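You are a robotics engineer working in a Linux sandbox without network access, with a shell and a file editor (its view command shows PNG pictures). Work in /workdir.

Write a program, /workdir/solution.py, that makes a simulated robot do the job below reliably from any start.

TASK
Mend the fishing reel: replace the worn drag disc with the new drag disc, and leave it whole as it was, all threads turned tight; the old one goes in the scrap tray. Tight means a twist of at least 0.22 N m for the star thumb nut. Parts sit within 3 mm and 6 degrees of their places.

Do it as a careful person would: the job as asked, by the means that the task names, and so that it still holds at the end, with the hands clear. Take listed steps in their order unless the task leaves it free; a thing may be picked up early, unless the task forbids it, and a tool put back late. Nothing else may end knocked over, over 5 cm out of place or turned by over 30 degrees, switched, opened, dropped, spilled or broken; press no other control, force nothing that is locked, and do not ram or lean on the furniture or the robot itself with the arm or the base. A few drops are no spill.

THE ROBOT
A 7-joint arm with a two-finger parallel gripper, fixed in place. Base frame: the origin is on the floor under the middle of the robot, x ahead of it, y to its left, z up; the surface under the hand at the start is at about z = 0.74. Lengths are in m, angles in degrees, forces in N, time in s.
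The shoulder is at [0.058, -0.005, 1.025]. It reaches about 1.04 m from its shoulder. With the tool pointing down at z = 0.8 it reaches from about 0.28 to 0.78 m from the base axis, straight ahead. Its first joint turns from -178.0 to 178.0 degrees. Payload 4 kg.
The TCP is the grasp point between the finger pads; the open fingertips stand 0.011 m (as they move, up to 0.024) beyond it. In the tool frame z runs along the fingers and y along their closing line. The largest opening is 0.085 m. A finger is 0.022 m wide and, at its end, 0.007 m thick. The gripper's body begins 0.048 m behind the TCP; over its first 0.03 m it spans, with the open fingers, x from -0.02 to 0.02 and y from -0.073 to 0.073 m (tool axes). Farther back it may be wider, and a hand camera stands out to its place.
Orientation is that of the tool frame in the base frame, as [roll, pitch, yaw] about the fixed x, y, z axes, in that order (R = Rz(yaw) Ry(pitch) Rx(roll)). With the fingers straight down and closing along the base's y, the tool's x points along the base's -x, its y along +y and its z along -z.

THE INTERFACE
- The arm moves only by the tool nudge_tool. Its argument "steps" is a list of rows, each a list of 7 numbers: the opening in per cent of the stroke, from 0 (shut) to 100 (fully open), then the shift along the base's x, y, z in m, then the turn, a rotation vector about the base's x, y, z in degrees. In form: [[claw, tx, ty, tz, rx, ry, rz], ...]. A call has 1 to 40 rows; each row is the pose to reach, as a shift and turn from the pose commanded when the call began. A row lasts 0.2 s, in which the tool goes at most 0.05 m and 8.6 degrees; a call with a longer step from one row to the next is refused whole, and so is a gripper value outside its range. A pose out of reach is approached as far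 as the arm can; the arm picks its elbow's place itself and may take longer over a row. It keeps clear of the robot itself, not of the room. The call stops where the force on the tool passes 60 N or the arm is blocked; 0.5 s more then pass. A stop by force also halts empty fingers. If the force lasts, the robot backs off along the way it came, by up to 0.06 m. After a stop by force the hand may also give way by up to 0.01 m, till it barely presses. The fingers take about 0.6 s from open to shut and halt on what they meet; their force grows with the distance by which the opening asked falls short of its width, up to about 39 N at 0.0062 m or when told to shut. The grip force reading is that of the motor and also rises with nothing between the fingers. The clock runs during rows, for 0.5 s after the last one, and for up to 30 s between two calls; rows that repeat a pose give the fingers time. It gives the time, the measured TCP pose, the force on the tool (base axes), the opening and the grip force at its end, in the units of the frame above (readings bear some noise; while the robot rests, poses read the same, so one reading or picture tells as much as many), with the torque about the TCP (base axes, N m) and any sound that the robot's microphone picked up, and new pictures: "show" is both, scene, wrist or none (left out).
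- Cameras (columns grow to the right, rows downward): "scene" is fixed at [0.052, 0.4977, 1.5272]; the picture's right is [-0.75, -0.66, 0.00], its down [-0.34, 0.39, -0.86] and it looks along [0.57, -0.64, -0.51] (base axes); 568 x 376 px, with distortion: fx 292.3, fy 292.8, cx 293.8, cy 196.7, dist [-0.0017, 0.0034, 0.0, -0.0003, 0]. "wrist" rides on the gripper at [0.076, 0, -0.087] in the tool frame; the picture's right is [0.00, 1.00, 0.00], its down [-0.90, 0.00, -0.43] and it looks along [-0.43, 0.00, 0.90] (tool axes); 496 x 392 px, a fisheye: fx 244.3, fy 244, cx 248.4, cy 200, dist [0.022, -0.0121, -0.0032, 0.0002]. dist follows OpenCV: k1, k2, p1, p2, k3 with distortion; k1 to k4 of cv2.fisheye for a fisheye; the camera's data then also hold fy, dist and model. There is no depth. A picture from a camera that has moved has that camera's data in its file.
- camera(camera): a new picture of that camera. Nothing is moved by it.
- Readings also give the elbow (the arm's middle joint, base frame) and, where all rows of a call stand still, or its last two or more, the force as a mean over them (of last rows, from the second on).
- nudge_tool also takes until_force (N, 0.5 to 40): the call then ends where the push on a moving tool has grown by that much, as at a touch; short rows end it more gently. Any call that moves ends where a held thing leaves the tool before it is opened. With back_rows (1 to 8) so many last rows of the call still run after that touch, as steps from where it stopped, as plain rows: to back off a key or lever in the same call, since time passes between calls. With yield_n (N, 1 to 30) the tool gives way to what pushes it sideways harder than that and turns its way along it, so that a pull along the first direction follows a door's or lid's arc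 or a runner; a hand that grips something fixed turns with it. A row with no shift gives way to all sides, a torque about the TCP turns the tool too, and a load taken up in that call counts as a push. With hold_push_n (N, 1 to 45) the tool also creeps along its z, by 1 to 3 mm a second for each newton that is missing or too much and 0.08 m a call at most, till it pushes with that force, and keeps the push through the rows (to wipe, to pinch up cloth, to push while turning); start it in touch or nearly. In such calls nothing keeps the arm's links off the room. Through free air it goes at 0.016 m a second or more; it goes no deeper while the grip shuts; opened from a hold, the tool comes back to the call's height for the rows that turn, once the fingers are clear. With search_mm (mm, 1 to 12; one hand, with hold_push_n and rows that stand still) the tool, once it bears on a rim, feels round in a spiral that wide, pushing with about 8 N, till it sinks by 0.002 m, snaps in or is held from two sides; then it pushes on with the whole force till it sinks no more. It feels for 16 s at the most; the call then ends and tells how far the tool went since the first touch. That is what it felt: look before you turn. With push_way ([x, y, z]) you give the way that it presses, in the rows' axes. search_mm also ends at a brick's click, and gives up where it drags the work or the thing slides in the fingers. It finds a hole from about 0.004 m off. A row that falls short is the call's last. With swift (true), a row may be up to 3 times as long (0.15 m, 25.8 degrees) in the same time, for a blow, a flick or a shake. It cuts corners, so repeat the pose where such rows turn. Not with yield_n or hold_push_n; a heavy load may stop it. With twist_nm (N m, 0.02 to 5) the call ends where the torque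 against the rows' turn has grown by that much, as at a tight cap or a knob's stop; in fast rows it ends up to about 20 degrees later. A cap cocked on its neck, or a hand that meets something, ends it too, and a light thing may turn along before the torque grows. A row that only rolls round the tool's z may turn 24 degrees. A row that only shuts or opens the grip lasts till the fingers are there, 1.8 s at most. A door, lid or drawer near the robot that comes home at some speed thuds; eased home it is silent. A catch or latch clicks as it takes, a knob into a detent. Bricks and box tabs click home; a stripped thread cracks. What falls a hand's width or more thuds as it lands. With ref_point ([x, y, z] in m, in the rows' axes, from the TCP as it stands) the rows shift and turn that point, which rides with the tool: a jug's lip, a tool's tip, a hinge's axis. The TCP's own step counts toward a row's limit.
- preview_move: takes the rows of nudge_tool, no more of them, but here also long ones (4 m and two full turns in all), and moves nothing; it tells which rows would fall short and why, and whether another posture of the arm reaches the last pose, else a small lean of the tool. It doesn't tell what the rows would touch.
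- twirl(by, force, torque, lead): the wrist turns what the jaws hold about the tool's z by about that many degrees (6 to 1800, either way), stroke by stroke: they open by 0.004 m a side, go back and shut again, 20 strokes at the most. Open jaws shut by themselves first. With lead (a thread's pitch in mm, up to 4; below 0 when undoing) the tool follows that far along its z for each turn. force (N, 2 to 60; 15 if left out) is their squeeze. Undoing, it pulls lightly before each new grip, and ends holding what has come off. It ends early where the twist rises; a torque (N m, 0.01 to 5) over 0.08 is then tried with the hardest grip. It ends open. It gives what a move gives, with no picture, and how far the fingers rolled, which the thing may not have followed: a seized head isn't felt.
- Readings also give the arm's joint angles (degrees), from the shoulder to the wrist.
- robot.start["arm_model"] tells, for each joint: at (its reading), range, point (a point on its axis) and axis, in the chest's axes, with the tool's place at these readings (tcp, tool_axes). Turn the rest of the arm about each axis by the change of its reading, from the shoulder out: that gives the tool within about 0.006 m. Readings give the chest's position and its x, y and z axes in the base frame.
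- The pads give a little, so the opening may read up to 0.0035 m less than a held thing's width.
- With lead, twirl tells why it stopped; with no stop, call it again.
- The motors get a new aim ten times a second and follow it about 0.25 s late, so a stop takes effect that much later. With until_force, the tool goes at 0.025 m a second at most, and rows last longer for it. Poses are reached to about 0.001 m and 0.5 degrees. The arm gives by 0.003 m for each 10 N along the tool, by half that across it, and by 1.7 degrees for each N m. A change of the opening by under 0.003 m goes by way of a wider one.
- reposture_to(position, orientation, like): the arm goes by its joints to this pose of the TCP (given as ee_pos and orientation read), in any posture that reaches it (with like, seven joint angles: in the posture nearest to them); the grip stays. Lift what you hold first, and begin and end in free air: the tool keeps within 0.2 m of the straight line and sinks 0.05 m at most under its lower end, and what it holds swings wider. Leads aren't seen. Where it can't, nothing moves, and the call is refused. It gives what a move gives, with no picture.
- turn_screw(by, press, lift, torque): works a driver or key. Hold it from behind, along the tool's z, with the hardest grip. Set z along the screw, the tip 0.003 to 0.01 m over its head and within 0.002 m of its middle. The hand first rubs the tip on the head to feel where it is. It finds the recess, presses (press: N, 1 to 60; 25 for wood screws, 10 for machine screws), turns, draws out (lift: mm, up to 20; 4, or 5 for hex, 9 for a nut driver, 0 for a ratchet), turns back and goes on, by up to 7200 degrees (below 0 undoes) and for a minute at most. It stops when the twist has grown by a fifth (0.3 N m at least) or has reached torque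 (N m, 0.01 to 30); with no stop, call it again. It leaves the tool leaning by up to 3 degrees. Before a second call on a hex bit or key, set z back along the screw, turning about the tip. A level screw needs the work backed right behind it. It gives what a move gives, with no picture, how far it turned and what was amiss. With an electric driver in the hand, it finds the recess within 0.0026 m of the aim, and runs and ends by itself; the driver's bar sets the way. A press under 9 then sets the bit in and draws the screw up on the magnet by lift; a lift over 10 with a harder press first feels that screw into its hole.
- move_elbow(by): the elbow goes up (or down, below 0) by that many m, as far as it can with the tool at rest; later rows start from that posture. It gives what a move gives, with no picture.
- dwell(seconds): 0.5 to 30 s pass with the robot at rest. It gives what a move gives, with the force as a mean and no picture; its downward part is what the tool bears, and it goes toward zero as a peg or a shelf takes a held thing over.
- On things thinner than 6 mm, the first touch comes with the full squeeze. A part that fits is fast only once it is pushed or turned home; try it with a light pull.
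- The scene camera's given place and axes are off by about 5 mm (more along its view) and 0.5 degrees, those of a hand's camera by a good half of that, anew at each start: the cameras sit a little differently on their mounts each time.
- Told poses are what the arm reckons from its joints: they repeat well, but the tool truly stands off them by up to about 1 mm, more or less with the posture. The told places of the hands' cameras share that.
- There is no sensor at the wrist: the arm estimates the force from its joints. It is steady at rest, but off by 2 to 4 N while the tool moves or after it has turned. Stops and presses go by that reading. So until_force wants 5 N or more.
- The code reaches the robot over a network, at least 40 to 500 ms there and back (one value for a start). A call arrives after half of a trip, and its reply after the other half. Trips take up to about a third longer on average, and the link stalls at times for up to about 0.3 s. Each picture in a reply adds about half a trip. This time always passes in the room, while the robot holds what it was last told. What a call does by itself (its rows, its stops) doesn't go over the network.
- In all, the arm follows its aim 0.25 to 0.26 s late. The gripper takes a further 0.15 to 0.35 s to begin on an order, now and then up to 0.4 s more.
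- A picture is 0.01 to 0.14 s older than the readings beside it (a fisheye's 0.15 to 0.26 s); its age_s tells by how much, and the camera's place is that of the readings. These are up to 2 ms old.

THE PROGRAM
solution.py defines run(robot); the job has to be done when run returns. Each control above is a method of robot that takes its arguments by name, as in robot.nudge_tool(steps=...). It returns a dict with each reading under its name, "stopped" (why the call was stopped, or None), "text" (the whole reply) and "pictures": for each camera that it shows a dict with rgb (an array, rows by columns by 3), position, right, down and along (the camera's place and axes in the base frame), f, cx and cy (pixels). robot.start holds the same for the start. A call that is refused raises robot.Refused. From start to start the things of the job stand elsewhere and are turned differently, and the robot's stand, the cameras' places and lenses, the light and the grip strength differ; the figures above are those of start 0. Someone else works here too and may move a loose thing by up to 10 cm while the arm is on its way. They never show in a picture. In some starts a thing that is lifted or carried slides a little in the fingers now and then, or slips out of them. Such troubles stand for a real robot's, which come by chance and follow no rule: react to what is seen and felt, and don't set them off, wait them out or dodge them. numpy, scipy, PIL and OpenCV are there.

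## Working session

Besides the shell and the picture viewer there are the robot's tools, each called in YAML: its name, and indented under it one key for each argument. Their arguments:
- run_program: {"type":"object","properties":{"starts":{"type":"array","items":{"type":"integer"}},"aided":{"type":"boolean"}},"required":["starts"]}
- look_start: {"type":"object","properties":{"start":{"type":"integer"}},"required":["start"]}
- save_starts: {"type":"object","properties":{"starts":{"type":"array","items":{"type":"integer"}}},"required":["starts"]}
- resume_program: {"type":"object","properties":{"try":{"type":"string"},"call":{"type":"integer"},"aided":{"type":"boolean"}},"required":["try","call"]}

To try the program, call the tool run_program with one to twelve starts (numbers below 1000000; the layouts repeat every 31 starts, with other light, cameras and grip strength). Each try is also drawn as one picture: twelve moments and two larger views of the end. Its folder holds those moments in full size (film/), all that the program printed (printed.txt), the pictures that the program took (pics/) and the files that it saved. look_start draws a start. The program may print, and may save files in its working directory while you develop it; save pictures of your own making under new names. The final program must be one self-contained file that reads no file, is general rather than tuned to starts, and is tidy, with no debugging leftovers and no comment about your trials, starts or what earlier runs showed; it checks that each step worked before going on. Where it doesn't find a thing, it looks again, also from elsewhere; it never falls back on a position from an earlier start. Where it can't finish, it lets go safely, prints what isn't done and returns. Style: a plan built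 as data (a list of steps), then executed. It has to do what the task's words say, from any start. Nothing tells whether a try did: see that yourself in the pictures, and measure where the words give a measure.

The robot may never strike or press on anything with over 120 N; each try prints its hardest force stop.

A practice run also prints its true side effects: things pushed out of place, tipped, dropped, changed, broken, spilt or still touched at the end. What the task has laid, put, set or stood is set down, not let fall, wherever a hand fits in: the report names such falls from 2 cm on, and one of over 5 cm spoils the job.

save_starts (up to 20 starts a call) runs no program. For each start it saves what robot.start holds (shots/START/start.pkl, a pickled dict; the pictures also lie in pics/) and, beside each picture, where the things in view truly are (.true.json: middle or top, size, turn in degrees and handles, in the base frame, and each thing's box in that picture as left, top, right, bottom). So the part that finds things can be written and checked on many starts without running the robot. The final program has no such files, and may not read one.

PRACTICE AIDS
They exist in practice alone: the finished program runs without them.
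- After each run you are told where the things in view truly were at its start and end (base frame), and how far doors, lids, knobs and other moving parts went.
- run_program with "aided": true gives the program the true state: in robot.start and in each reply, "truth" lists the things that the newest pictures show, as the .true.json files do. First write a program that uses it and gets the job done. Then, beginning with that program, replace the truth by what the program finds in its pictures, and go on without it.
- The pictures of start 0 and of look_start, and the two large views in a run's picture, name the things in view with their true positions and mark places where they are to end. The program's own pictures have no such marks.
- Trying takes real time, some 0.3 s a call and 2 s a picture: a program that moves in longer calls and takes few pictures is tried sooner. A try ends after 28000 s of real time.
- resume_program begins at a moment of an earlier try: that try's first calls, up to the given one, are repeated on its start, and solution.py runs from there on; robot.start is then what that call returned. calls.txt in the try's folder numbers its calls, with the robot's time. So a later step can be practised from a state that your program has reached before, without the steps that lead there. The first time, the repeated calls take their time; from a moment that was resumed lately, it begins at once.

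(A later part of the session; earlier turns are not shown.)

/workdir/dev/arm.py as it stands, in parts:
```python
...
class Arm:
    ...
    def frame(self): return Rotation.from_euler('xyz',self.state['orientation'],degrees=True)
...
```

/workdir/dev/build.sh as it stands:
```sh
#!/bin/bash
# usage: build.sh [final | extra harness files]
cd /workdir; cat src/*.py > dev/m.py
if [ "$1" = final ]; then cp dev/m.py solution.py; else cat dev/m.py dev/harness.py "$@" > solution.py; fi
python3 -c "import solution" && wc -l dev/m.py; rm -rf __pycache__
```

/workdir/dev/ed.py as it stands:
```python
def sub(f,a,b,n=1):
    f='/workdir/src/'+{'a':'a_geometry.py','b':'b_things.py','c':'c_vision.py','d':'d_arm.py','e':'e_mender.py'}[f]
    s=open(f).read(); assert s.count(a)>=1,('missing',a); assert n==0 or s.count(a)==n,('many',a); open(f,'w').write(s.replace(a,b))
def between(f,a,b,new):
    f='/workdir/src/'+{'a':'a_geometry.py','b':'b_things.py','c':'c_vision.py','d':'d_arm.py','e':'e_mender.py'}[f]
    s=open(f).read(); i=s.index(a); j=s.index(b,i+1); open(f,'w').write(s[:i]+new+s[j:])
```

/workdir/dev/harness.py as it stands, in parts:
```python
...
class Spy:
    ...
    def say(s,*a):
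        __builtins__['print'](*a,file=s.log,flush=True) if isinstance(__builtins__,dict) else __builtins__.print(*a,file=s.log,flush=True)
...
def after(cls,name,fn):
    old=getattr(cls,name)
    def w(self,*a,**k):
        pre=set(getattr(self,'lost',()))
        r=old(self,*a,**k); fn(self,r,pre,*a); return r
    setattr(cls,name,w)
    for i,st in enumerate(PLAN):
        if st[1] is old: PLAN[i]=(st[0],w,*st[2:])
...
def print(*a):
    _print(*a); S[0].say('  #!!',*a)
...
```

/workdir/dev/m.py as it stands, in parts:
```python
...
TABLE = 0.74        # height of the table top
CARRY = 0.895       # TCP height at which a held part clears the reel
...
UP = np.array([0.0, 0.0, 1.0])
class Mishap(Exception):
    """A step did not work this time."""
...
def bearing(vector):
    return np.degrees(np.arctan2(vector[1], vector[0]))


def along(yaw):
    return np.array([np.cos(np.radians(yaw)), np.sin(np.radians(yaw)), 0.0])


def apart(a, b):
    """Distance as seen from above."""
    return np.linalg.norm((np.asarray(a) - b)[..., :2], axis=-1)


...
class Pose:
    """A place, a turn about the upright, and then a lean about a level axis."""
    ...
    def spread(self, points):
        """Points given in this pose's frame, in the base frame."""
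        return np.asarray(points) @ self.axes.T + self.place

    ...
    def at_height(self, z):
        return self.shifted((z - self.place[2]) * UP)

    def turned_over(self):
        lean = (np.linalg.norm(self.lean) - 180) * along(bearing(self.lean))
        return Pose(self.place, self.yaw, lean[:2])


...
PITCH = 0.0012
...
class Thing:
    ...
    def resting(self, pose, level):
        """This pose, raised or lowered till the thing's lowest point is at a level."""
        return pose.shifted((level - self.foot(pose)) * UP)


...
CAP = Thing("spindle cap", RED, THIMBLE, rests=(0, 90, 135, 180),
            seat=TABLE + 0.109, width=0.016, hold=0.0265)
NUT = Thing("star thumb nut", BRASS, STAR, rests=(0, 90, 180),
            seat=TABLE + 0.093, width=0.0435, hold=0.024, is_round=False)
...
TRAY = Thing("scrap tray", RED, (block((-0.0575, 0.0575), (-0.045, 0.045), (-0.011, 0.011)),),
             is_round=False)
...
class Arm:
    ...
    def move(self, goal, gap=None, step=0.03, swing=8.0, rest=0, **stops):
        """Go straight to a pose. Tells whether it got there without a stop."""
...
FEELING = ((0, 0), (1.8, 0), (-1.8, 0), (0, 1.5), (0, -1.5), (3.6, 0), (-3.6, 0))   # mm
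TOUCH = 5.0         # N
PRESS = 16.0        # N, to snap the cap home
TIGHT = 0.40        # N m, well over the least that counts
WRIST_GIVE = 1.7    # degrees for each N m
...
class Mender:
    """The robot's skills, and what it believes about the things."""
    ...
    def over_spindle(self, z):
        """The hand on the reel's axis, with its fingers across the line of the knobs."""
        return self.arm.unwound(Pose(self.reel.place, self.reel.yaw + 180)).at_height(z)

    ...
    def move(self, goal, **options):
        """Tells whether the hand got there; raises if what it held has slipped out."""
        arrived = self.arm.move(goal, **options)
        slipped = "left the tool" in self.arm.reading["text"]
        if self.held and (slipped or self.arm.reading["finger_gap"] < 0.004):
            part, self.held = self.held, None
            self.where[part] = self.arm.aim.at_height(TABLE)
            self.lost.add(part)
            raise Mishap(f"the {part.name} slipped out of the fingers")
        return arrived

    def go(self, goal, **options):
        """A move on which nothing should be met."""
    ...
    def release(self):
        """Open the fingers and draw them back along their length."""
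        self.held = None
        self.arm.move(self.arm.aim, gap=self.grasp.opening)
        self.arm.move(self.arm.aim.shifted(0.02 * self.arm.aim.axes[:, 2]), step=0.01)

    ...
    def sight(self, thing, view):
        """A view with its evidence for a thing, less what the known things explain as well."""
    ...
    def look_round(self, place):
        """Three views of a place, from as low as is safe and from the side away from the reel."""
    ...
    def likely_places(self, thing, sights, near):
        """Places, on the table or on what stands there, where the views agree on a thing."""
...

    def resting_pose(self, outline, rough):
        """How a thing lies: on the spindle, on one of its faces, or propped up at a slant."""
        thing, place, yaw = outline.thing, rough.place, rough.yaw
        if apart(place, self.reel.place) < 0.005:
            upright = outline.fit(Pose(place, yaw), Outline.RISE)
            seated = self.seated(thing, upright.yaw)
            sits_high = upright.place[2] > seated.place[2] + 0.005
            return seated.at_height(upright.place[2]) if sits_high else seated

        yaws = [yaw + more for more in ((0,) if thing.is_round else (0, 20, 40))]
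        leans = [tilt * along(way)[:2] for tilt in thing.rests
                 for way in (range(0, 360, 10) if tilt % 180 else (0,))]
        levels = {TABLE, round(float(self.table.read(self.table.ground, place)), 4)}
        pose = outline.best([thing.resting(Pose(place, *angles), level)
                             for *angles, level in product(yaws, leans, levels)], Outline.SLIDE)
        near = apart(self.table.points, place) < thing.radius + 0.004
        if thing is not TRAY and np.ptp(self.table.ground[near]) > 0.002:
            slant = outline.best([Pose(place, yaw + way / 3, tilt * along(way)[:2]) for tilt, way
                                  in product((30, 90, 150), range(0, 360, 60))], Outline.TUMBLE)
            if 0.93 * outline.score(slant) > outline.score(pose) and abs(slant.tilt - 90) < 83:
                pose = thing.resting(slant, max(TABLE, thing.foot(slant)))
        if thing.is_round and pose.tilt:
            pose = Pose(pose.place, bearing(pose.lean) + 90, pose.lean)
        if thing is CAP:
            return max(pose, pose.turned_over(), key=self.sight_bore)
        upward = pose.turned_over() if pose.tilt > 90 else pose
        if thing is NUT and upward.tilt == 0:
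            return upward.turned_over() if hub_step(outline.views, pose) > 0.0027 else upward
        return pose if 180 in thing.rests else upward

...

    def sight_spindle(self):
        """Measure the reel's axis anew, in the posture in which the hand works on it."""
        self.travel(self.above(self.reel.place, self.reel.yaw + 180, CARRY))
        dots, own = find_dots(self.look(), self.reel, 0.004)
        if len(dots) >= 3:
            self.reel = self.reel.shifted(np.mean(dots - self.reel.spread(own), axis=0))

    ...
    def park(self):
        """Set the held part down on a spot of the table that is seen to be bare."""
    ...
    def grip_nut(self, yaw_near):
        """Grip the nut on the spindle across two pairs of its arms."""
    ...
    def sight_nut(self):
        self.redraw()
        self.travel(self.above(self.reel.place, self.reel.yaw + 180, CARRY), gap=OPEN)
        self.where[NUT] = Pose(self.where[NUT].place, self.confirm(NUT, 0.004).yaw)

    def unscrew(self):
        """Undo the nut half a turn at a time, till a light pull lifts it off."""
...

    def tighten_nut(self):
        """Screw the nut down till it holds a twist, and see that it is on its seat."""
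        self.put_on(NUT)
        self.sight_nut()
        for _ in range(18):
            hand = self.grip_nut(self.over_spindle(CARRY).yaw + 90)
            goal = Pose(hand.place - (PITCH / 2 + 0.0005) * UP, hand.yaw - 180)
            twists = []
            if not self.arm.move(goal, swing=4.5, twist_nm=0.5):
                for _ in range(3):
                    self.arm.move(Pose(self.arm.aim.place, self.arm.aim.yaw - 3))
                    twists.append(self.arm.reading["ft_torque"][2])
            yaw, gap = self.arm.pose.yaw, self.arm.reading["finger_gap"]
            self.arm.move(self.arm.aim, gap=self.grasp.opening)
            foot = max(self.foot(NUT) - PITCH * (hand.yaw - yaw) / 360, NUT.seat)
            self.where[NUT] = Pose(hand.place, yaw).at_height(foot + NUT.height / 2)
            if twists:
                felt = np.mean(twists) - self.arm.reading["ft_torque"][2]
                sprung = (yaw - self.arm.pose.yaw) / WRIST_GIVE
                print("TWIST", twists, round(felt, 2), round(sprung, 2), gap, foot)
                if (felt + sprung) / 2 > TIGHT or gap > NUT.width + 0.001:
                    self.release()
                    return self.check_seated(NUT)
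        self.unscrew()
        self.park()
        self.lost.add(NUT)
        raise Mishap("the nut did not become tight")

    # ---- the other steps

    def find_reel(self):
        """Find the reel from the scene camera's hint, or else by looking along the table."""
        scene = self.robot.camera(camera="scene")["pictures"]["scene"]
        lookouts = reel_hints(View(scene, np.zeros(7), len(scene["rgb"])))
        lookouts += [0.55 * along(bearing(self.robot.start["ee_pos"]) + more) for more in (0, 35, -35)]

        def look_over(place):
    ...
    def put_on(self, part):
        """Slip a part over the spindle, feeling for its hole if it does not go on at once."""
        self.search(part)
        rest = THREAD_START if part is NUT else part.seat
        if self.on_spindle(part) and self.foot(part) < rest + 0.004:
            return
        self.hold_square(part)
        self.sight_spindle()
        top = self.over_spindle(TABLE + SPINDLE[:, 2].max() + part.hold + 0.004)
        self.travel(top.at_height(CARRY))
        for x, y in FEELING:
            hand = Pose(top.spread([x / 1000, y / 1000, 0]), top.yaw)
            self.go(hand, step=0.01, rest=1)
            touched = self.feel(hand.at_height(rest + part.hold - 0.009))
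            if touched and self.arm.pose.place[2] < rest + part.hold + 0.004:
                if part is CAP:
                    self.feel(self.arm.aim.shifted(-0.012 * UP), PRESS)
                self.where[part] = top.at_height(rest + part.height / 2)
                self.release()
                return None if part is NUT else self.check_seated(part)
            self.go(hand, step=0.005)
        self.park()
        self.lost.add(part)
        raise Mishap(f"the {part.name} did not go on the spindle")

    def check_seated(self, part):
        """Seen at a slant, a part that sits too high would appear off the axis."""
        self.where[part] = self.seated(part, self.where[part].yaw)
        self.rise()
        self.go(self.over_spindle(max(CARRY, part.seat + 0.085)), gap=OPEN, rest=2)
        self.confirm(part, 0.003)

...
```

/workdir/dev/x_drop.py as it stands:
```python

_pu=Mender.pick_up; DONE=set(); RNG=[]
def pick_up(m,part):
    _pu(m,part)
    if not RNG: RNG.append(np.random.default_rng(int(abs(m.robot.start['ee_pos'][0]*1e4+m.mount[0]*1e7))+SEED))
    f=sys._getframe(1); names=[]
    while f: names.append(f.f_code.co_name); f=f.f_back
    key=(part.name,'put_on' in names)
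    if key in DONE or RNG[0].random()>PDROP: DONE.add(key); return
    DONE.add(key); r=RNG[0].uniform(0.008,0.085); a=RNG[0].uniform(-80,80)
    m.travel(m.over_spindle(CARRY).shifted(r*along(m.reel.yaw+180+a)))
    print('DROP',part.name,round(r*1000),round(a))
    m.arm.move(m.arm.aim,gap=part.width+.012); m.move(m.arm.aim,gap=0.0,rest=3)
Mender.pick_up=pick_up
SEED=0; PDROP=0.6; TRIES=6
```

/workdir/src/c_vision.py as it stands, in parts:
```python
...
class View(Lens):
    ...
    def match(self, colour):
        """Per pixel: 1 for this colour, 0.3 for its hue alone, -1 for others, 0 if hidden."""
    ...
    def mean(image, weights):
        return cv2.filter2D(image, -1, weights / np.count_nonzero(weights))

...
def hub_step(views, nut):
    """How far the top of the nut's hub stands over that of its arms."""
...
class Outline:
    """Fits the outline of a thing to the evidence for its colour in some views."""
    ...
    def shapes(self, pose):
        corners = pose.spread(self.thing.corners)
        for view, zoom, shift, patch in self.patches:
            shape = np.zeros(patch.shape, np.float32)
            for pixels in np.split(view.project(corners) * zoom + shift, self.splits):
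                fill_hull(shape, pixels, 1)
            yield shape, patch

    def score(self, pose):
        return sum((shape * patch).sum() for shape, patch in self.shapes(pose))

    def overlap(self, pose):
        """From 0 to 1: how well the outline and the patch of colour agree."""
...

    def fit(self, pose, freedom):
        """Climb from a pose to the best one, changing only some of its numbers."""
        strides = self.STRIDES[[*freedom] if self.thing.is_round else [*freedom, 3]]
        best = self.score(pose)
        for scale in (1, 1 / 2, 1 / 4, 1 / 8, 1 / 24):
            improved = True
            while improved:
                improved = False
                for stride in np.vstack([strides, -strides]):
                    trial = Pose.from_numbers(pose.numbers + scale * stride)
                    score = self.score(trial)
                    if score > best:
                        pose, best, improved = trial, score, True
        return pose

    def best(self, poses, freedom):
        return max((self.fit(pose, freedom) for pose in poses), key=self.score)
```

```bash
cd /workdir && n=$(grep -n "put_on>feel.*g 0.043" runs/022_start24/log.txt | head -1 | cut -d: -f1); sed -n "$((n-22)),$((n+22))p" runs/022_start24/log.txt | cut -c1-200; n=$(grep -n "put_on>feel.*g 0.043" runs/021_start20/log.txt | head -1 | cut -d: -f1); sed -n "$((n-2)),$((n+12))p" runs/021_start20/log.txt | cut -c1-200
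```

```text
389 pick_up>travel [0.5043, -0.047, 0.8953] [-179.9, 0.3, -120.8] F [0.1, 0.1, -0.8] T 0.03 g 0.06 j 12 29 27 100 -16 54 -99 
390 PIC tighten_nut>put_on>hold_square>pick_up>pick_up>confirm
     overlap star thumb nut 0.76 [ 465.76 -112.7   746.  ] 0
  # confirm d=0.8 star thumb nut at [ 465.76 -112.7   746.  ] tilt 0 err [ 0.76 -0.7   0.  ] true tilt 0 dyaw 1
  # grasp star thumb nut [ 465.76 -112.7   764.     59.8     0.      0.  ] pitch 0.0 True 0.016
391 pick_up>travel [0.4654, -0.1128, 0.8943] [-180.0, 0.3, -120.1] F [0.5, 1.2, -1.1] T -0.08 g 0.06 j 4 27 28 106 -16 52 -89 
392 pick_up>travel [0.4659, -0.1126, 0.8286] [-179.9, -0.2, -120.2] F [-0.2, -0.5, -0.2] T -0.13 g 0.06 j 2 33 25 110 -20 41 -85 
393 PIC tighten_nut>put_on>hold_square>pick_up>pick_up>confirm
     overlap star thumb nut 0.83 [ 465.38 -111.58  746.  ] 0
  # confirm d=1.2 star thumb nut at [ 465.38 -111.58  746.  ] tilt 0 err [0.38 0.42 0.  ] true tilt 0 dyaw 1
394 pick_up>pick_up [0.4654, -0.1131, 0.7844] [-180.0, -0.2, -120.2] F [0.8, 0.4, -0.2] T -0.03 g 0.06 j 0 38 22 111 -24 35 -82 
395 pick_up>pick_up [0.4661, -0.1128, 0.7633] [-180.0, -0.2, -120.2] F [-0.8, -1.1, 0.5] T 0.01 g 0.06 j -1 41 20 112 -25 32 -81 
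396 pick_up>close_on [0.466, -0.1131, 0.7638] [179.8, 0.0, -120.1] F [0.5, -0.2, -1.0] T -0.1 g 0.0435 j -2 41 20 112 -25 32 -81 
  closed star thumb nut pulled [-0.22 -0.41 -0.2 ] 0.0435
397 pick_up>pick_up [0.466, -0.1127, 0.7843] [179.8, 0.0, -120.1] F [0.4, 0.6, -2.4] T 0.04 g 0.0435 j 0 38 22 111 -24 35 -82 
398 pick_up>pick_up [0.4661, -0.113, 0.8958] [179.8, 0.0, -120.1] F [-1.2, 0.5, -0.1] T 0.02 g 0.0432 j 5 27 29 105 -16 52 -89 
399 sight_spindle>travel [0.4847, -0.0293, 0.8948] [-179.8, 0.1, 0.1] F [-2.1, -0.2, -0.4] T 0.12 g 0.0432 j -6 26 -2 104 1 51 3 
400 PIC tighten_nut>put_on>sight_spindle
     dots 6 [ 0.03 -0.12]
  # sighted [560.93 -29.55 740.  ] 0.3 [0.93 0.45] mount [ 0.35 -2.22 -2.47  0.06  0.01  0.02  0.01]
401 put_on>travel [0.5609, -0.0298, 0.8949] [179.8, -0.2, 0.1] F [-1.5, 1.3, 0.1] T 0.1 g 0.0432 j -5 34 -2 88 2 57 2 
402 tighten_nut>put_on [0.5607, -0.0297, 0.8848] [179.8, -0.2, 0.1] F [-0.6, 0.6, -0.1] T 0.12 g 0.0432 j -5 35 -2 89 2 56 2 
403 put_on>feel [0.5606, -0.0295, 0.8538] [179.8, 0.0, 0.1] F [-2.1, -1.0, -2.3] T -0.06 g 0.0432 j -4 37 -2 91 2 51 2 
404 tighten_nut>put_on [0.5608, -0.0294, 0.8852] [179.8, -0.2, 0.1] F [-1.5, -0.3, -1.7] T -0.03 g 0.0432 j -4 35 -2 89 2 56 2 
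405 tighten_nut>put_on [0.559, -0.0301, 0.8849] [-179.8, 0.0, 0.6] F [0.3, 0.7, 0.4] T -0.12 g 0.0432 j -5 35 -2 89 1 56 3 
406 put_on>feel [0.5601, -0.0295, 0.8548] [180.0, 0.1, 0.1] F [1.4, -0.4, 0.6] T -0.03 g 0.0432 j -5 37 -2 91 1 52 2 
407 tighten_nut>put_on [0.5596, -0.0293, 0.885] [-180.0, 0.3, 0.1] F [-0.4, -0.2, -1.1] T 0.09 g 0.0432 j -5 35 -2 89 1 56 2 
408 tighten_nut>put_on [0.5634, -0.0298, 0.885] [-180.0, 0.3, 0.1] F [-1.0, 0.7, -0.8] T 0.02 g 0.0432 j -5 35 -2 88 1 57 2 
409 put_on>feel [0.562, -0.0297, 0.8614] [-179.8, -0.1, 0.6] F [-0.1, -2.0, 0.6] T 0.09 g 0.0432 j -5 37 -2 90 1 53 3 ['stopped in row 23: the force on the tool changed by as much as was ask']
410 put_on>release [0.563, -0.0294, 0.8614] [-179.8, -0.1, 0.6] F [-1.0, -0.2, 0.0] T 0.04 g 0.06 j -5 37 -2 90 1 53 3 
411 put_on>release [0.5627, -0.0295, 0.8811] [-179.8, -0.2, 0.6] F [-0.3, -1.5, -1.5] T -0.05 g 0.06 j -5 35 -2 89 1 56 3 
412 sight_nut>travel [0.5625, -0.0295, 0.895] [-179.8, -0.1, 0.6] F [0.3, -1.1, -1.7] T -0.08 g 0.06 j -5 34 -2 88 1 58 3 
413 sight_nut>travel [0.4843, -0.0297, 0.8951] [180.0, 0.1, 0.1] F [1.2, -0.8, -1.3] T -0.08 g 0.0848 j -6 26 -2 104 1 51 3 
414 PIC tighten_nut>sight_nut>confirm
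     overlap star thumb nut 0.85 [561.18 -29.68 846.  ] 0
  # confirm d=0.3 star thumb nut at [561.18 -29.68 846.  ] tilt 0 err [1.18 0.32 0.  ] true tilt 0 dyaw 1
415 grip_nut>travel [0.5612, -0.0296, 0.8949] [179.8, 0.1, 62.9] F [0.7, 0.1, 0.2] T 0.05 g 0.06 j -14 36 -18 88 12 58 56 
416 tighten_nut>grip_nut [0.5609, -0.0299, 0.8635] [179.8, 0.1, 62.8] F [-0.4, -0.7, 0.6] T 0.08 g 0.06 j -14 38 -17 90 13 54 56 
417 grip_nut>close_on [0.5604, -0.0295, 0.8638] [-179.7, 0.0, 62.9] F [-2.8, -2.2, -0.4] T -0.04 g 0.0435 j -14 38 -17 90 13 54 56 
  closed star thumb nut pulled [ 0.2 -0.5  0.3] 0.0435
418 tighten_nut [0.5602, -0.0297, 0.8631] [179.8, -0.2, -108.3] F [-2.8, -0.7, 3.4] T 0.12 g 0.0435 j 14 39 29 91 -21 56 -87 
419 tighten_nut [0.5602, -0.0297, 0.8631] [179.8, -0.2, -117.3] F [-4.5, -0.4, 2.3] T 0.01 g 0.0435 j 16 39 31 91 -23 56 -95 
420 tighten_nut [0.5602, -0.0297, 0.8631] [179.9, -0.2, -117.3] F [-1.1, 0.9, -0.1] T -0.05 g 0.0605 j 16 39 31 91 -23 56 -95 
421 tighten_nut>grip_nut [0.5609, -0.0298, 0.8627] [-180.0, 0.0, 54.9] F [-1.4, -0.8, -0.3] T -0.02 g 0.0605 j -13 38 -15 90 11 54 49 
422 tighten_nut>grip_nut [0.5613, -0.0291, 0.8635] [179.9, 0.0, 62.9] F [-0.6, -0.7, -2.0] T -0.07 g 0.0605 j -14 38 -17 90 13 54 56 
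308 put_on>travel [0.5574, 0.376, 0.8946] [-179.9, -0.3, 45.1] F [-2.5, 0.2, -0.8] T 0.04 g 0.0432 j 43 50 15 58 -12 73 15 
309 tighten_nut>put_on [0.5577, 0.3763, 0.8853] [-179.8, 0.1, 45.1] F [-4.5, 0.4, -0.2] T 0.1 g 0.0432 j 43 51 14 58 -12 73 15 
310 put_on>feel [0.5575, 0.3754, 0.8616] [-179.9, 0.3, 45.1] F [-0.2, -1.5, -1.2] T -0.1 g 0.0432 j 44 52 16 60 -13 70 16 ['stopped in row 21: the force on the tool changed by as much as was ask']
311 put_on>release [0.5576, 0.3767, 0.8616] [-180.0, 0.0, 45.0] F [0.5, -2.5, 1.5] T -0.04 g 0.0599 j 44 52 16 60 -13 70 16 
312 put_on>release [0.557, 0.3766, 0.8817] [-180.0, -0.1, 45.0] F [1.0, -2.5, -0.3] T -0.23 g 0.0599 j 44 51 16 58 -13 72 15 
313 sight_nut>travel [0.5568, 0.3763, 0.8945] [-180.0, 0.0, 45.0] F [-0.2, -2.4, 1.2] T -0.16 g 0.0599 j 44 50 16 57 -13 74 15 
314 sight_nut>travel [0.5033, 0.3224, 0.895] [-180.0, 0.0, 45.0] F [1.8, -1.1, 0.8] T -0.15 g 0.0848 j 45 40 16 78 -11 63 18 
315 PIC tighten_nut>sight_nut>confirm
     overlap star thumb nut 0.85 [557.43 376.4  846.  ] 0
  # confirm d=0.1 star thumb nut at [557.43 376.4  846.  ] tilt 0 err [-0.57  1.4   0.  ] true tilt 0 dyaw 1
316 grip_nut>travel [0.5574, 0.3763, 0.8948] [180.0, 0.2, 105.4] F [3.6, -1.8, -0.1] T -0.02 g 0.0599 j 37 50 0 56 0 74 68 
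317 tighten_nut>grip_nut [0.558, 0.3764, 0.8631] [-179.9, 0.3, 105.4] F [0.0, 1.5, 0.6] T -0.02 g 0.0599 j 37 52 0 59 0 69 68 
318 grip_nut>close_on [0.5575, 0.3771, 0.864] [-179.8, -0.2, 105.5] F [0.0, 2.3, -1.6] T -0.06 g 0.0435 j 37 52 0 59 0 69 68 
  closed star thumb nut pulled [-0.77  0.29  0.5 ] 0.0435
319 tighten_nut [0.5582, 0.3745, 0.8634] [-179.7, -0.1, -65.8] F [-3.4, -3.5, 0.5] T 0.02 g 0.0432 j 53 55 38 61 -31 73 -85 
```

```bash
cd /workdir && cat > dev/p1.py <<'EOF'
from ed import *
# contrast
sub('c','''    def fit(self, pose, freedom):''','''    def contrast(self, pose):
        """Up to 2: by how much the evidence inside the outline passes that just outside it."""
        return np.mean([cv2.mean(patch, np.uint8(shape))[0]
                        - cv2.mean(patch, np.uint8(cv2.dilate(shape, self.fringe) - shape))[0]
                        for shape, patch in self.shapes(pose)])

    def fit(self, pose, freedom):''')
between('e','    def resting_pose','    def sight_spindle','''    def best_match(self, thing, lookout):
        """Look round a place. Returns the contrast, outline and rough pose of what fits best."""
        sights = [self.sight(thing, view) for view in self.look_round(lookout)]
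        yaws = self.where[thing].yaw + np.arange(0, 1 if thing.is_round else 180, 45)
        matches = [(0.0, None, Pose(lookout))]
        for place in self.likely_places(thing, sights, lookout) if sights else ():
            outline = Outline(thing, sights, place)
            rough = outline.best([Pose(place, yaw) for yaw in yaws], Outline.TUMBLE)
            if outline.overlap(rough) > 0.4:
                matches.append((outline.contrast(rough), outline, rough))
        return max(matches, key=lambda match: match[0] - apart(match[2].place, lookout))

    def spindle_pose(self, outline, rough):
        """How a part sits on the spindle: on its seat, or higher."""
        seen = outline.fit(Pose(rough.place, rough.yaw), Outline.RISE)
        seated = self.seated(outline.thing, seen.yaw)
        sits_high = seen.place[2] > seated.place[2] + 0.005
        return seated.at_height(seen.place[2]) if sits_high else seated

    def resting_pose(self, outline, rough):
        """How a thing lies: on one of its faces, or propped up by what is near it."""
        thing, place = outline.thing, rough.place
        near = apart(self.table.points, place) < thing.radius + 0.004
        levels = [TABLE] if thing is TRAY else np.unique(self.table.ground[near].round(4))

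        def settled(pose):
            foot = thing.foot(pose) - 0.003     # blur makes a thing look larger, and so nearer
            return thing.resting(pose, min(levels, key=lambda level: abs(level - foot)))

        yaws = rough.yaw + np.arange(0, 1 if thing.is_round else 60, 20)
        leans = [tilt * along(way)[:2] for tilt in thing.rests
                 for way in (range(0, 360, 10) if tilt % 180 else (0,))]
        pose = outline.best([settled(Pose(place, *angles)) for angles in product(yaws, leans)],
                            Outline.SLIDE)
        if len(levels) > 1:
            free = outline.best([Pose(place, rough.yaw + way / 3, tilt * along(way)[:2])
                                 for tilt, way in product((30, 90, 150), range(0, 360, 60))],
                                Outline.TUMBLE)
            if 0.93 * outline.score(free) > outline.score(pose):
                if abs(free.tilt - 90) > 83:
                    free = Pose(free.place, free.yaw,
                                180 * round(free.tilt / 180) * along(bearing(free.lean))[:2])
                pose = thing.resting(free, max(TABLE, thing.foot(free) - 0.001))
        if thing.is_round and pose.tilt:
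            pose = Pose(pose.place, bearing(pose.lean) + 90, pose.lean)
        return self.way_up(thing, pose, outline.views)

    def way_up(self, thing, pose, views):
        """Decide between a pose and its reverse where their outlines are much alike."""
        if thing is CAP:
            return max(pose, pose.turned_over(), key=self.sight_bore)
        upward = pose.turned_over() if pose.tilt > 90 else pose
        if thing is NUT and upward.tilt == 0:
            return upward.turned_over() if hub_step(views, pose) > 0.0027 else upward
        return pose if 180 in thing.rests else upward

    def search(self, thing):
        """Look for a lost thing where it was last, and then all round the reel."""
        if thing not in self.lost:
            return
        lookouts = [self.where[thing].place, *self.reel.spread(LOOKOUTS)]
        for enough, lookout in product(CONTRASTS, lookouts):
            for _ in range(3):
                contrast, outline, rough = self.best_match(thing, lookout)
                if contrast < enough - 0.15:
                    break
                centred = apart(rough.place, lookout) < 0.015 + thing.radius
                if centred and contrast > enough and outline.overlap(rough) > 0.55:
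                    on_axis = apart(rough.place, self.reel.place) < 0.005
                    judge = self.spindle_pose if on_axis else self.resting_pose
                    self.where[thing] = judge(outline, rough)
                    self.lost.remove(thing)
                    return
                lookout = rough.place
        raise Mishap(f"the {thing.name} was not found")

''')
sub('e','''TOUCH = 5.0 ''','''LOOKOUTS = ((-0.17, 0, 0), (-0.03, -0.2, 0), (-0.03, 0.2, 0), (0, 0, 0),    # in the reel's frame
            (-0.15, -0.35, 0), (-0.15, 0.35, 0), (0.1, 0, 0))
CONTRASTS = (0.75, 0.5)         # that a find must have, in a first and a second round
TOUCH = 5.0 ''')
# shifted in the fingers
sub('e','''            raise Mishap(f"the {part.name} slipped out of the fingers")
        return arrived''','''            raise Mishap(f"the {part.name} slipped out of the fingers")
        if self.held and abs(self.arm.reading["finger_gap"] - self.grasp.width) > 0.0025:
            self.grasp.square = False
        return arrived''')
sub('e','''        for x, y in FEELING:
            hand =''','''        for x, y in FEELING:
            if not self.grasp.square:
                break
            hand =''')
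sub('e','rest + part.hold - 0.009','rest + part.hold - 0.015')
between('e','    def tighten_nut','    # ---- the other steps','''    def screw_down(self, yaw):
        """Turn the gripped nut to a yaw, or till it resists, and let go. Tells whether it is tight.

        Friction in the joints can feign a twist. A true one ends as the fingers open: the
        torque reading falls, and the wrist springs on.
        """
        hand = self.arm.aim
        goal = Pose(hand.place - (PITCH + 0.001) * (hand.yaw - yaw) / 360 * UP, yaw)
        twists = []
        if not self.arm.move(goal, swing=4.5, twist_nm=0.5):
            for _ in range(3):
                self.arm.move(Pose(self.arm.aim.place, self.arm.aim.yaw - 3))
                twists.append(self.arm.reading["ft_torque"][2])
        reached, gap = self.arm.pose.yaw, self.arm.reading["finger_gap"]
        self.arm.move(self.arm.aim, gap=self.grasp.opening)
        foot = max(self.foot(NUT) - PITCH * (hand.yaw - reached) / 360, NUT.seat)
        self.where[NUT] = Pose(self.reel.place, reached).at_height(foot + NUT.height / 2)
        if not twists:
            return False
        felt = np.mean(twists) - self.arm.reading["ft_torque"][2]
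        sprung = (reached - self.arm.pose.yaw) / WRIST_GIVE
        prised_open = gap > NUT.width + 0.001
        return (felt + sprung) / 2 > TIGHT or prised_open

    def tighten_nut(self):
        """Screw the nut down by half turns till it holds a twist, and see that it is seated."""
        self.put_on(NUT)
        self.sight_nut()
        for _ in range(20):
            end = self.grip_nut(self.over_spindle(CARRY).yaw + 90).yaw - 180
            while not self.screw_down(end):
                if self.arm.aim.yaw < end + 30:
                    break
                self.grip_nut(self.arm.aim.yaw)
            else:
                self.release()
                return self.check_seated(NUT)
        self.unscrew()
        self.park()
        self.lost.add(NUT)
        raise Mishap("the nut did not become tight")

''')
EOF
python3 dev/p1.py && grep -h "closed" runs/02*/log.txt runs/017*/log.txt | awk '{n=$3" "$4; if($1=="closed")n="nut"; print n,$NF}' | sort | uniq -c | sort -k2,3 -k4n | awk '{printf "%s; ", $0}' | tr -s ' '
```

```text
 1 new drag 0.0341; 2 new drag 0.0359; 3 new drag 0.036; 1 new drag 0.0361; 1 new drag 0.0363; 1 new drag 0.0364; 2 new drag 0.0365; 1 new drag 0.0366; 1 new drag 0.0368; 1 new drag 0.0371; 3 new drag 0.0372; 1 new drag 0.0373; 2 new drag 0.0374; 3 new drag 0.0375; 2 new drag 0.0376; 2 new drag 0.038; 3 new drag 0.0381; 26 nut 0.043; 59 nut 0.0431; 409 nut 0.0432; 118 nut 0.0433; 27 nut 0.0435; 61 nut 0.0436; 29 nut 0.0437; 2 nut 0.0459; 1 nut 0.046; 3 nut 0.0461; 2 nut 0.0464; 2 pressure plate 0.0236; 2 pressure plate 0.0237; 12 pressure plate 0.0239; 13 pressure plate 0.024; 13 pressure plate 0.0241; 1 pressure plate 0.0364; 1 pressure plate 0.0373; 1 pressure plate 0.0374; 1 pressure plate 0.0381; 4 spindle cap 0.0148; 5 spindle cap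 0.0152; 7 spindle cap 0.0155; 14 spindle cap 0.0156; 6 spindle cap 0.0157; 2 spindle cap 0.0158; 19 spindle cap 0.0159; 25 spindle cap 0.016; 11 spindle cap 0.0161; 2 worn drag 0.0364; 1 worn drag 0.0365; 12 worn drag 0.038; 8 worn drag 0.0381; 1 worn drag 0.0382; 
```

```bash
cd /workdir && cat > dev/p2.py <<'EOF'
from ed import *
between('e','    def tighten_nut','    # ---- the other steps','''    def tighten_nut(self):
        """Screw the nut down by half turns till it holds a twist, and see that it is seated."""
        self.put_on(NUT)
        self.sight_nut()
        end = self.over_spindle(CARRY).yaw - 90
        turned, left = 0.0, 0.0
        while turned < 9 * 360:
            hand = self.grip_nut(end + (left if left > 30 else 180))
            if self.screw_down(end):
                self.release()
                return self.check_seated(NUT)
            left = self.arm.aim.yaw - end
            turned += max(hand.yaw - self.arm.aim.yaw, 30)
        self.unscrew()
        self.park()
        self.lost.add(NUT)
        raise Mishap("the nut did not become tight")

''')
EOF
python3 dev/p2.py; cat >> dev/harness.py <<'EOF'
after(Outline,'contrast',lambda o,r,p,pose:S[0].say('     contrast',round(float(r),2)))
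def _tr(frame,event,arg):
    if event=='return' and frame.f_code.co_name=='screw_down' and 'felt' in frame.f_locals:
        L=frame.f_locals; print('TWIST',L['twists'],round(L['felt'],2),round(L['sprung'],2),L['gap'],round(L['foot'],4),arg)
_sd=Mender.screw_down
def w(m,yaw):
    sys.setprofile(_tr)
    try: return _sd(m,yaw)
    finally: sys.setprofile(None)
Mender.screw_down=w
EOF
sed -i 's/SEED=0; PDROP=0.6; TRIES=6/SEED=0; PDROP=0.6/' dev/x_drop.py; dev/build.sh dev/x_drop.py
```

```text
1355 dev/m.py
```

run_program:
  starts: [27,30,2,3,5,6]
  aided: true

```text
start 27: the program ran to its end; ended at 1628 s after 899 calls; force stops 0; side effects: burner coil was pushed out of place; picture: runs/023_start27/film.png
truly, at the start (base frame, m): reel spool middle [0.558, 0.446, 0.799], turned -45.0 degrees; new drag disc middle [0.466, 0.417, 0.744], turned -121.0 degrees; pressure plate middle [0.558, 0.446, 0.826], turned -45.0 degrees; star thumb nut middle [0.558, 0.446, 0.839], turned -45.0 degrees; spindle cap middle [0.558, 0.446, 0.856], turned -45.0 degrees; worn drag disc middle [0.558, 0.446, 0.815], turned -45.0 degrees; reel scrap top [0.518, 0.277, 0.744], turned -70.0 degrees; scrap tray middle [0.518, 0.277, 0.751], turned -70.0 degrees
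truly, at the end (base frame, m): reel spool middle [0.558, 0.446, 0.799], turned -45.0 degrees; new drag disc middle [0.559, 0.446, 0.815], turned -132.0 degrees; pressure plate middle [0.558, 0.445, 0.826], turned 84.0 degrees; star thumb nut middle [0.558, 0.446, 0.839], turned 8.0 degrees; spindle cap middle [0.558, 0.446, 0.856], turned 56.0 degrees; worn drag disc middle [0.519, 0.279, 0.748], turned 80.0 degrees; reel scrap top [0.518, 0.277, 0.744], turned -70.0 degrees; scrap tray middle [0.518, 0.277, 0.751], turned -70.0 degrees; reel leaflet middle [0.841, 0.56, 0.873], turned -63.0 degrees
DROP spindle cap 25 -66
Trouble in the step 'pull the spindle cap off and set it aside': the spindle cap slipped out of the fingers
DROP star thumb nut 61 -48
Trouble in the step 'unscrew the star thumb nut and set it aside': the star thumb nut slipped out of the fingers
DROP worn drag disc 78 -9
Trouble in the step 'lay the worn drag disc in the scrap tray': the worn drag disc slipped out of the fingers
DROP new drag disc 81 -1
Trouble in the step 'put the new drag disc on': the new drag disc slipped out of the fingers
Trouble in the step 'put the new drag disc on': the fingers met something on their way to the new drag disc
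Trouble in the step 'put the new drag disc on': the fingers met something on their way to the new drag disc
Trouble in the step 'put the new drag disc on': the fingers met something on their way to the new drag disc
Trouble in the step 'put the new drag disc on': the fingers missed the new drag disc
DROP pressure plate 22 72
Trouble in the step 'put the pressure plate back': the pressure plate slipped out of the fingers
Trouble in the step 'put the pressure plate back': the arm did not arrive (out of reach)
Trouble in the step 'put the pressure plate back': the pressure plate is not where it should be
DROP star thumb nut 19 13
Trouble in the step 'put the star thumb nut back and turn it tight': the star thumb nut slipped out of the fingers
TWIST [0.82, 0.76, 0.95] 0.59 0.65 0.0436 0.833 True
The reel is mended, and the worn disc lies in the scrap tray.
cpu 77 calls 899 clock 1628.3

start 30: the program ran to its end; ended at 1289 s after 648 calls; force stops 0; side effects: none; picture: runs/023_start30/film.png
truly, at the start (base frame, m): reel spool middle [0.08, 0.61, 0.799], turned 0.0 degrees; new drag disc middle [0.102, 0.501, 0.744], turned 71.0 degrees; pressure plate middle [0.08, 0.61, 0.826], turned 0.0 degrees; star thumb nut middle [0.08, 0.61, 0.839], turned 0.0 degrees; spindle cap middle [0.08, 0.61, 0.856], turned 0.0 degrees; worn drag disc middle [0.08, 0.61, 0.815], turned 0.0 degrees; reel scrap top [0.26, 0.567, 0.744], turned -28.0 degrees
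truly, at the end (base frame, m): reel spool middle [0.08, 0.61, 0.799], turned 0.0 degrees; new drag disc middle [0.08, 0.611, 0.815], turned 91.0 degrees; pressure plate middle [0.08, 0.611, 0.826], turned 80.0 degrees; star thumb nut middle [0.08, 0.61, 0.839], turned 167.0 degrees; spindle cap middle [0.08, 0.61, 0.856], turned -25.0 degrees; worn drag disc middle [0.258, 0.57, 0.748], turned -54.0 degrees; reel scrap top [0.258, 0.568, 0.744], turned -28.0 degrees; scrap tray middle [0.258, 0.568, 0.751], turned -28.0 degrees; reel leaflet middle [0.127, 0.91, 0.873], turned -5.0 degrees
DROP pressure plate 81 48
Trouble in the step 'lift the pressure plate off and set it aside': the pressure plate slipped out of the fingers
Trouble in the step 'lift the pressure plate off and set it aside': the pressure plate slipped out of the fingers
Trouble in the step 'lift the pressure plate off and set it aside': the fingers missed the pressure plate
DROP worn drag disc 78 -77
Trouble in the step 'lay the worn drag disc in the scrap tray': the worn drag disc slipped out of the fingers
Trouble in the step 'put the pressure plate back': the pressure plate slipped out of the fingers
Trouble in the step 'put the star thumb nut back and turn it tight': the star thumb nut is not where it should be
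TWIST [0.51, 0.64, 0.67] 0.1 0.0 0.0432 0.8398 False
TWIST [0.52, 0.57, 0.57] 0.04 0.0 0.0432 0.8393 False
TWIST [0.63, 0.49, 0.45] 0.1 0.0 0.0432 0.8391 False
TWIST [0.48, 0.43, 0.45] 0.01 -0.06 0.0432 0.8386 False
TWIST [0.41, 0.37, 0.37] 0.05 0.0 0.0432 0.8381 False
TWIST [0.59, 0.6, 0.52] 0.04 0.0 0.0432 0.8377 False
TWIST [0.5, 0.45, 0.38] 0.06 -0.0 0.0432 0.8372 False
TWIST [0.5, 0.47, 0.37] 0.08 0.0 0.0432 0.8367 False
TWIST [0.38, 0.42, 0.5] -0.06 0.0 0.0432 0.8361 False
TWIST [0.52, 0.54, 0.52] 0.14 0.0 0.0432 0.8354 False
TWIST [0.55, 0.53, 0.45] 0.1 0.0 0.0432 0.8348 False
TWIST [0.49, 0.48, 0.4] 0.04 0.0 0.0432 0.8342 False
TWIST [0.32, 0.42, 0.42] -0.05 0.29 0.0432 0.8336 False
TWIST [0.49, 0.57, 0.53] 0.15 0.06 0.0432 0.833 False
TWIST [0.55, 0.4, 0.62] 0.37 0.41 0.0436 0.833 False
TWIST [0.85, 0.72, 0.98] 0.74 0.82 0.0436 0.833 True
The reel is mended, and the worn disc lies in the scrap tray.
cpu 41 calls 648 clock 1289.0

start 2: the program ran to its end; ended at 2274 s after 1452 calls; force stops 0; side effects: none; picture: runs/023_start2/film.png
truly, at the start (base frame, m): reel spool middle [0.594, 0.34, 0.799], turned -45.0 degrees; new drag disc middle [0.537, 0.486, 0.744], turned -51.0 degrees; pressure plate middle [0.594, 0.34, 0.826], turned -45.0 degrees; star thumb nut middle [0.594, 0.34, 0.839], turned -45.0 degrees; spindle cap middle [0.594, 0.34, 0.856], turned -45.0 degrees; worn drag disc middle [0.594, 0.34, 0.815], turned -45.0 degrees; reel scrap top [0.626, 0.179, 0.744], turned -43.0 degrees
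truly, at the end (base frame, m): reel spool middle [0.594, 0.339, 0.799], turned -45.0 degrees; pressure plate middle [0.594, 0.34, 0.826], turned -44.0 degrees; star thumb nut middle [0.594, 0.34, 0.839], turned 3.0 degrees; spindle cap middle [0.657, 0.177, 0.751], turned 0.0 degrees; worn drag disc middle [0.625, 0.18, 0.748], turned 164.0 degrees; reel scrap top [0.626, 0.179, 0.744], turned -43.0 degrees; scrap tray middle [0.626, 0.179, 0.751], turned -43.0 degrees; reel leaflet middle [0.85, 0.442, 0.873], turned -40.0 degrees
DROP spindle cap 76 -71
Trouble in the step 'pull the spindle cap off and set it aside': the spindle cap slipped out of the fingers
DROP star thumb nut 9 68
Trouble in the step 'unscrew the star thumb nut and set it aside': the star thumb nut slipped out of the fingers
DROP worn drag disc 50 -71
Trouble in the step 'lay the worn drag disc in the scrap tray': the worn drag disc slipped out of the fingers
DROP star thumb nut 31 -67
Trouble in the step 'put the star thumb nut back and turn it tight': the star thumb nut slipped out of the fingers
TWIST [0.72, 0.8, 0.51] 0.63 0.88 0.0436 0.833 True
DROP spindle cap 68 38
Trouble in the step 'put the spindle cap back and press it home': the spindle cap slipped out of the fingers
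Trouble in the step 'put the spindle cap back and press it home': the spindle cap was not found
Trouble in the step 'put the spindle cap back and press it home': the spindle cap was not found
Trouble in the step 'put the spindle cap back and press it home': the spindle cap was not found
Trouble in the step 'put the spindle cap back and press it home': the spindle cap was not found
Trouble in the step 'put the spindle cap back and press it home': the spindle cap was not found
Trouble in the step 'put the spindle cap back and press it home': the spindle cap was not found
Trouble in the step 'put the spindle cap back and press it home': the spindle cap was not found
Not done: put the spindle cap back and press it home; take the hand away
cpu 137 calls 1452 clock 2274.2

start 3: the program ran to its end; ended at 1760 s after 836 calls; force stops 0; side effects: none; picture: runs/023_start3/film.png
truly, at the start (base frame, m): reel spool middle [0.18, 0.61, 0.799], turned 0.0 degrees; new drag disc middle [0.151, 0.432, 0.744], turned 126.0 degrees; pressure plate middle [0.18, 0.61, 0.826], turned 0.0 degrees; star thumb nut middle [0.18, 0.61, 0.839], turned 0.0 degrees; spindle cap middle [0.18, 0.61, 0.856], turned 0.0 degrees; worn drag disc middle [0.18, 0.61, 0.815], turned 0.0 degrees; reel scrap top [0.328, 0.513, 0.744], turned 5.0 degrees
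truly, at the end (base frame, m): reel spool middle [0.18, 0.61, 0.799], turned -1.0 degrees; pressure plate middle [0.179, 0.61, 0.826], turned -117.0 degrees; star thumb nut middle [0.18, 0.61, 0.839], turned 45.0 degrees; spindle cap middle [0.18, 0.61, 0.856], turned 125.0 degrees; worn drag disc middle [0.329, 0.515, 0.748], turned 2.0 degrees; reel scrap top [0.331, 0.513, 0.744], turned 6.0 degrees; scrap tray middle [0.331, 0.513, 0.751], turned 6.0 degrees; reel leaflet middle [0.228, 0.922, 0.873], turned -9.0 degrees
DROP spindle cap 36 48
Trouble in the step 'pull the spindle cap off and set it aside': the spindle cap slipped out of the fingers
DROP pressure plate 21 1
Trouble in the step 'lift the pressure plate off and set it aside': the pressure plate slipped out of the fingers
DROP new drag disc 60 -5
Trouble in the step 'put the new drag disc on': the new drag disc slipped out of the fingers
DROP pressure plate 61 15
Trouble in the step 'put the pressure plate back': the pressure plate slipped out of the fingers
DROP star thumb nut 74 -36
Trouble in the step 'put the star thumb nut back and turn it tight': the star thumb nut slipped out of the fingers
TWIST [0.77, 0.77, 0.77] 0.93 1.0 0.0436 0.833 True
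DROP spindle cap 59 -2
Trouble in the step 'put the spindle cap back and press it home': the spindle cap slipped out of the fingers
The reel is mended, and the worn disc lies in the scrap tray.
cpu 67 calls 836 clock 1759.9

start 5: the program ran to its end; ended at 1177 s after 914 calls; force stops 0; side effects: none; picture: runs/023_start5/film.png
truly, at the start (base frame, m): reel spool middle [0.558, 0.446, 0.799], turned -45.0 degrees; new drag disc middle [0.332, 0.456, 0.744], turned 139.0 degrees; pressure plate middle [0.558, 0.446, 0.826], turned -45.0 degrees; star thumb nut middle [0.558, 0.446, 0.839], turned -45.0 degrees; spindle cap middle [0.558, 0.446, 0.856], turned -45.0 degrees; worn drag disc middle [0.558, 0.446, 0.815], turned -45.0 degrees; reel scrap top [0.554, 0.249, 0.744], turned -66.0 degrees
truly, at the end (base frame, m): reel spool middle [0.558, 0.446, 0.799], turned -45.0 degrees; new drag disc middle [0.332, 0.456, 0.744], turned 139.0 degrees; pressure plate middle [0.558, 0.446, 0.826], turned -45.0 degrees; star thumb nut middle [0.558, 0.446, 0.839], turned -45.0 degrees; spindle cap middle [0.553, 0.291, 0.751], turned 121.0 degrees; worn drag disc middle [0.558, 0.446, 0.815], turned -45.0 degrees; reel scrap top [0.554, 0.249, 0.744], turned -66.0 degrees; scrap tray middle [0.554, 0.249, 0.751], turned -66.0 degrees; reel leaflet middle [0.718, 0.685, 0.873], turned -46.0 degrees
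DROP spindle cap 45 12
Trouble in the step 'pull the spindle cap off and set it aside': the spindle cap slipped out of the fingers
Trouble in the step 'pull the spindle cap off and set it aside': the spindle cap was not found
Trouble in the step 'pull the spindle cap off and set it aside': the spindle cap was not found
Trouble in the step 'pull the spindle cap off and set it aside': the spindle cap was not found
Trouble in the step 'pull the spindle cap off and set it aside': the spindle cap was not found
Trouble in the step 'pull the spindle cap off and set it aside': the spindle cap was not found
Trouble in the step 'pull the spindle cap off and set it aside': the spindle cap was not found
Trouble in the step 'pull the spindle cap off and set it aside': the spindle cap was not found
Not done: pull the spindle cap off and set it aside; unscrew the star thumb nut and set it aside; lift the pressure plate off and set it aside; lay the worn drag disc in the scrap tray; put the new drag disc on; put the pressure plate back; put the star thumb nut back and turn it tight; put the spindle cap back and press it home; take the hand away
cpu 101 calls 914 clock 1176.9

start 6: the program ran to its end; ended at 747 s after 377 calls; force stops 0; side effects: none; picture: runs/023_start6/film.png
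truly, at the start (base frame, m): reel spool middle [0.523, 0.481, 0.799], turned -45.0 degrees; new drag disc middle [0.378, 0.596, 0.744], turned -16.0 degrees; pressure plate middle [0.523, 0.481, 0.826], turned -45.0 degrees; star thumb nut middle [0.523, 0.481, 0.839], turned -45.0 degrees; spindle cap middle [0.523, 0.481, 0.856], turned -45.0 degrees; worn drag disc middle [0.523, 0.481, 0.815], turned -45.0 degrees; reel scrap top [0.6, 0.318, 0.744], turned -67.0 degrees; scrap tray middle [0.6, 0.318, 0.751], turned -67.0 degrees
truly, at the end (base frame, m): reel spool middle [0.523, 0.481, 0.799], turned -44.0 degrees; new drag disc middle [0.523, 0.481, 0.815], turned 81.0 degrees; pressure plate middle [0.523, 0.481, 0.826], turned -45.0 degrees; star thumb nut middle [0.568, 0.388, 0.763], turned -45.0 degrees; spindle cap middle [0.411, 0.384, 0.747], turned -44.0 degrees; worn drag disc middle [0.601, 0.319, 0.748], turned -29.0 degrees; reel scrap top [0.6, 0.317, 0.744], turned -67.0 degrees; scrap tray middle [0.6, 0.317, 0.751], turned -67.0 degrees; reel leaflet middle [0.787, 0.531, 0.873], turned -63.0 degrees
DROP star thumb nut 14 80
Trouble in the step 'unscrew the star thumb nut and set it aside': the star thumb nut slipped out of the fingers
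DROP new drag disc 26 66
Trouble in the step 'put the new drag disc on': the new drag disc slipped out of the fingers
Trouble in the step 'put the star thumb nut back and turn it tight': there is no room to grip the star thumb nut
Trouble in the step 'put the star thumb nut back and turn it tight': there is no room to grip the star thumb nut
Trouble in the step 'put the star thumb nut back and turn it tight': there is no room to grip the star thumb nut
Trouble in the step 'put the star thumb nut back and turn it tight': there is no room to grip the star thumb nut
Trouble in the step 'put the star thumb nut back and turn it tight': there is no room to grip the star thumb nut
Trouble in the step 'put the star thumb nut back and turn it tight': there is no room to grip the star thumb nut
Trouble in the step 'put the star thumb nut back and turn it tight': there is no room to grip the star thumb nut
Trouble in the step 'put the star thumb nut back and turn it tight': there is no room to grip the star thumb nut
Not done: put the star thumb nut back and turn it tight; put the spindle cap back and press it home; take the hand away
cpu 52 calls 377 clock 747.2
```

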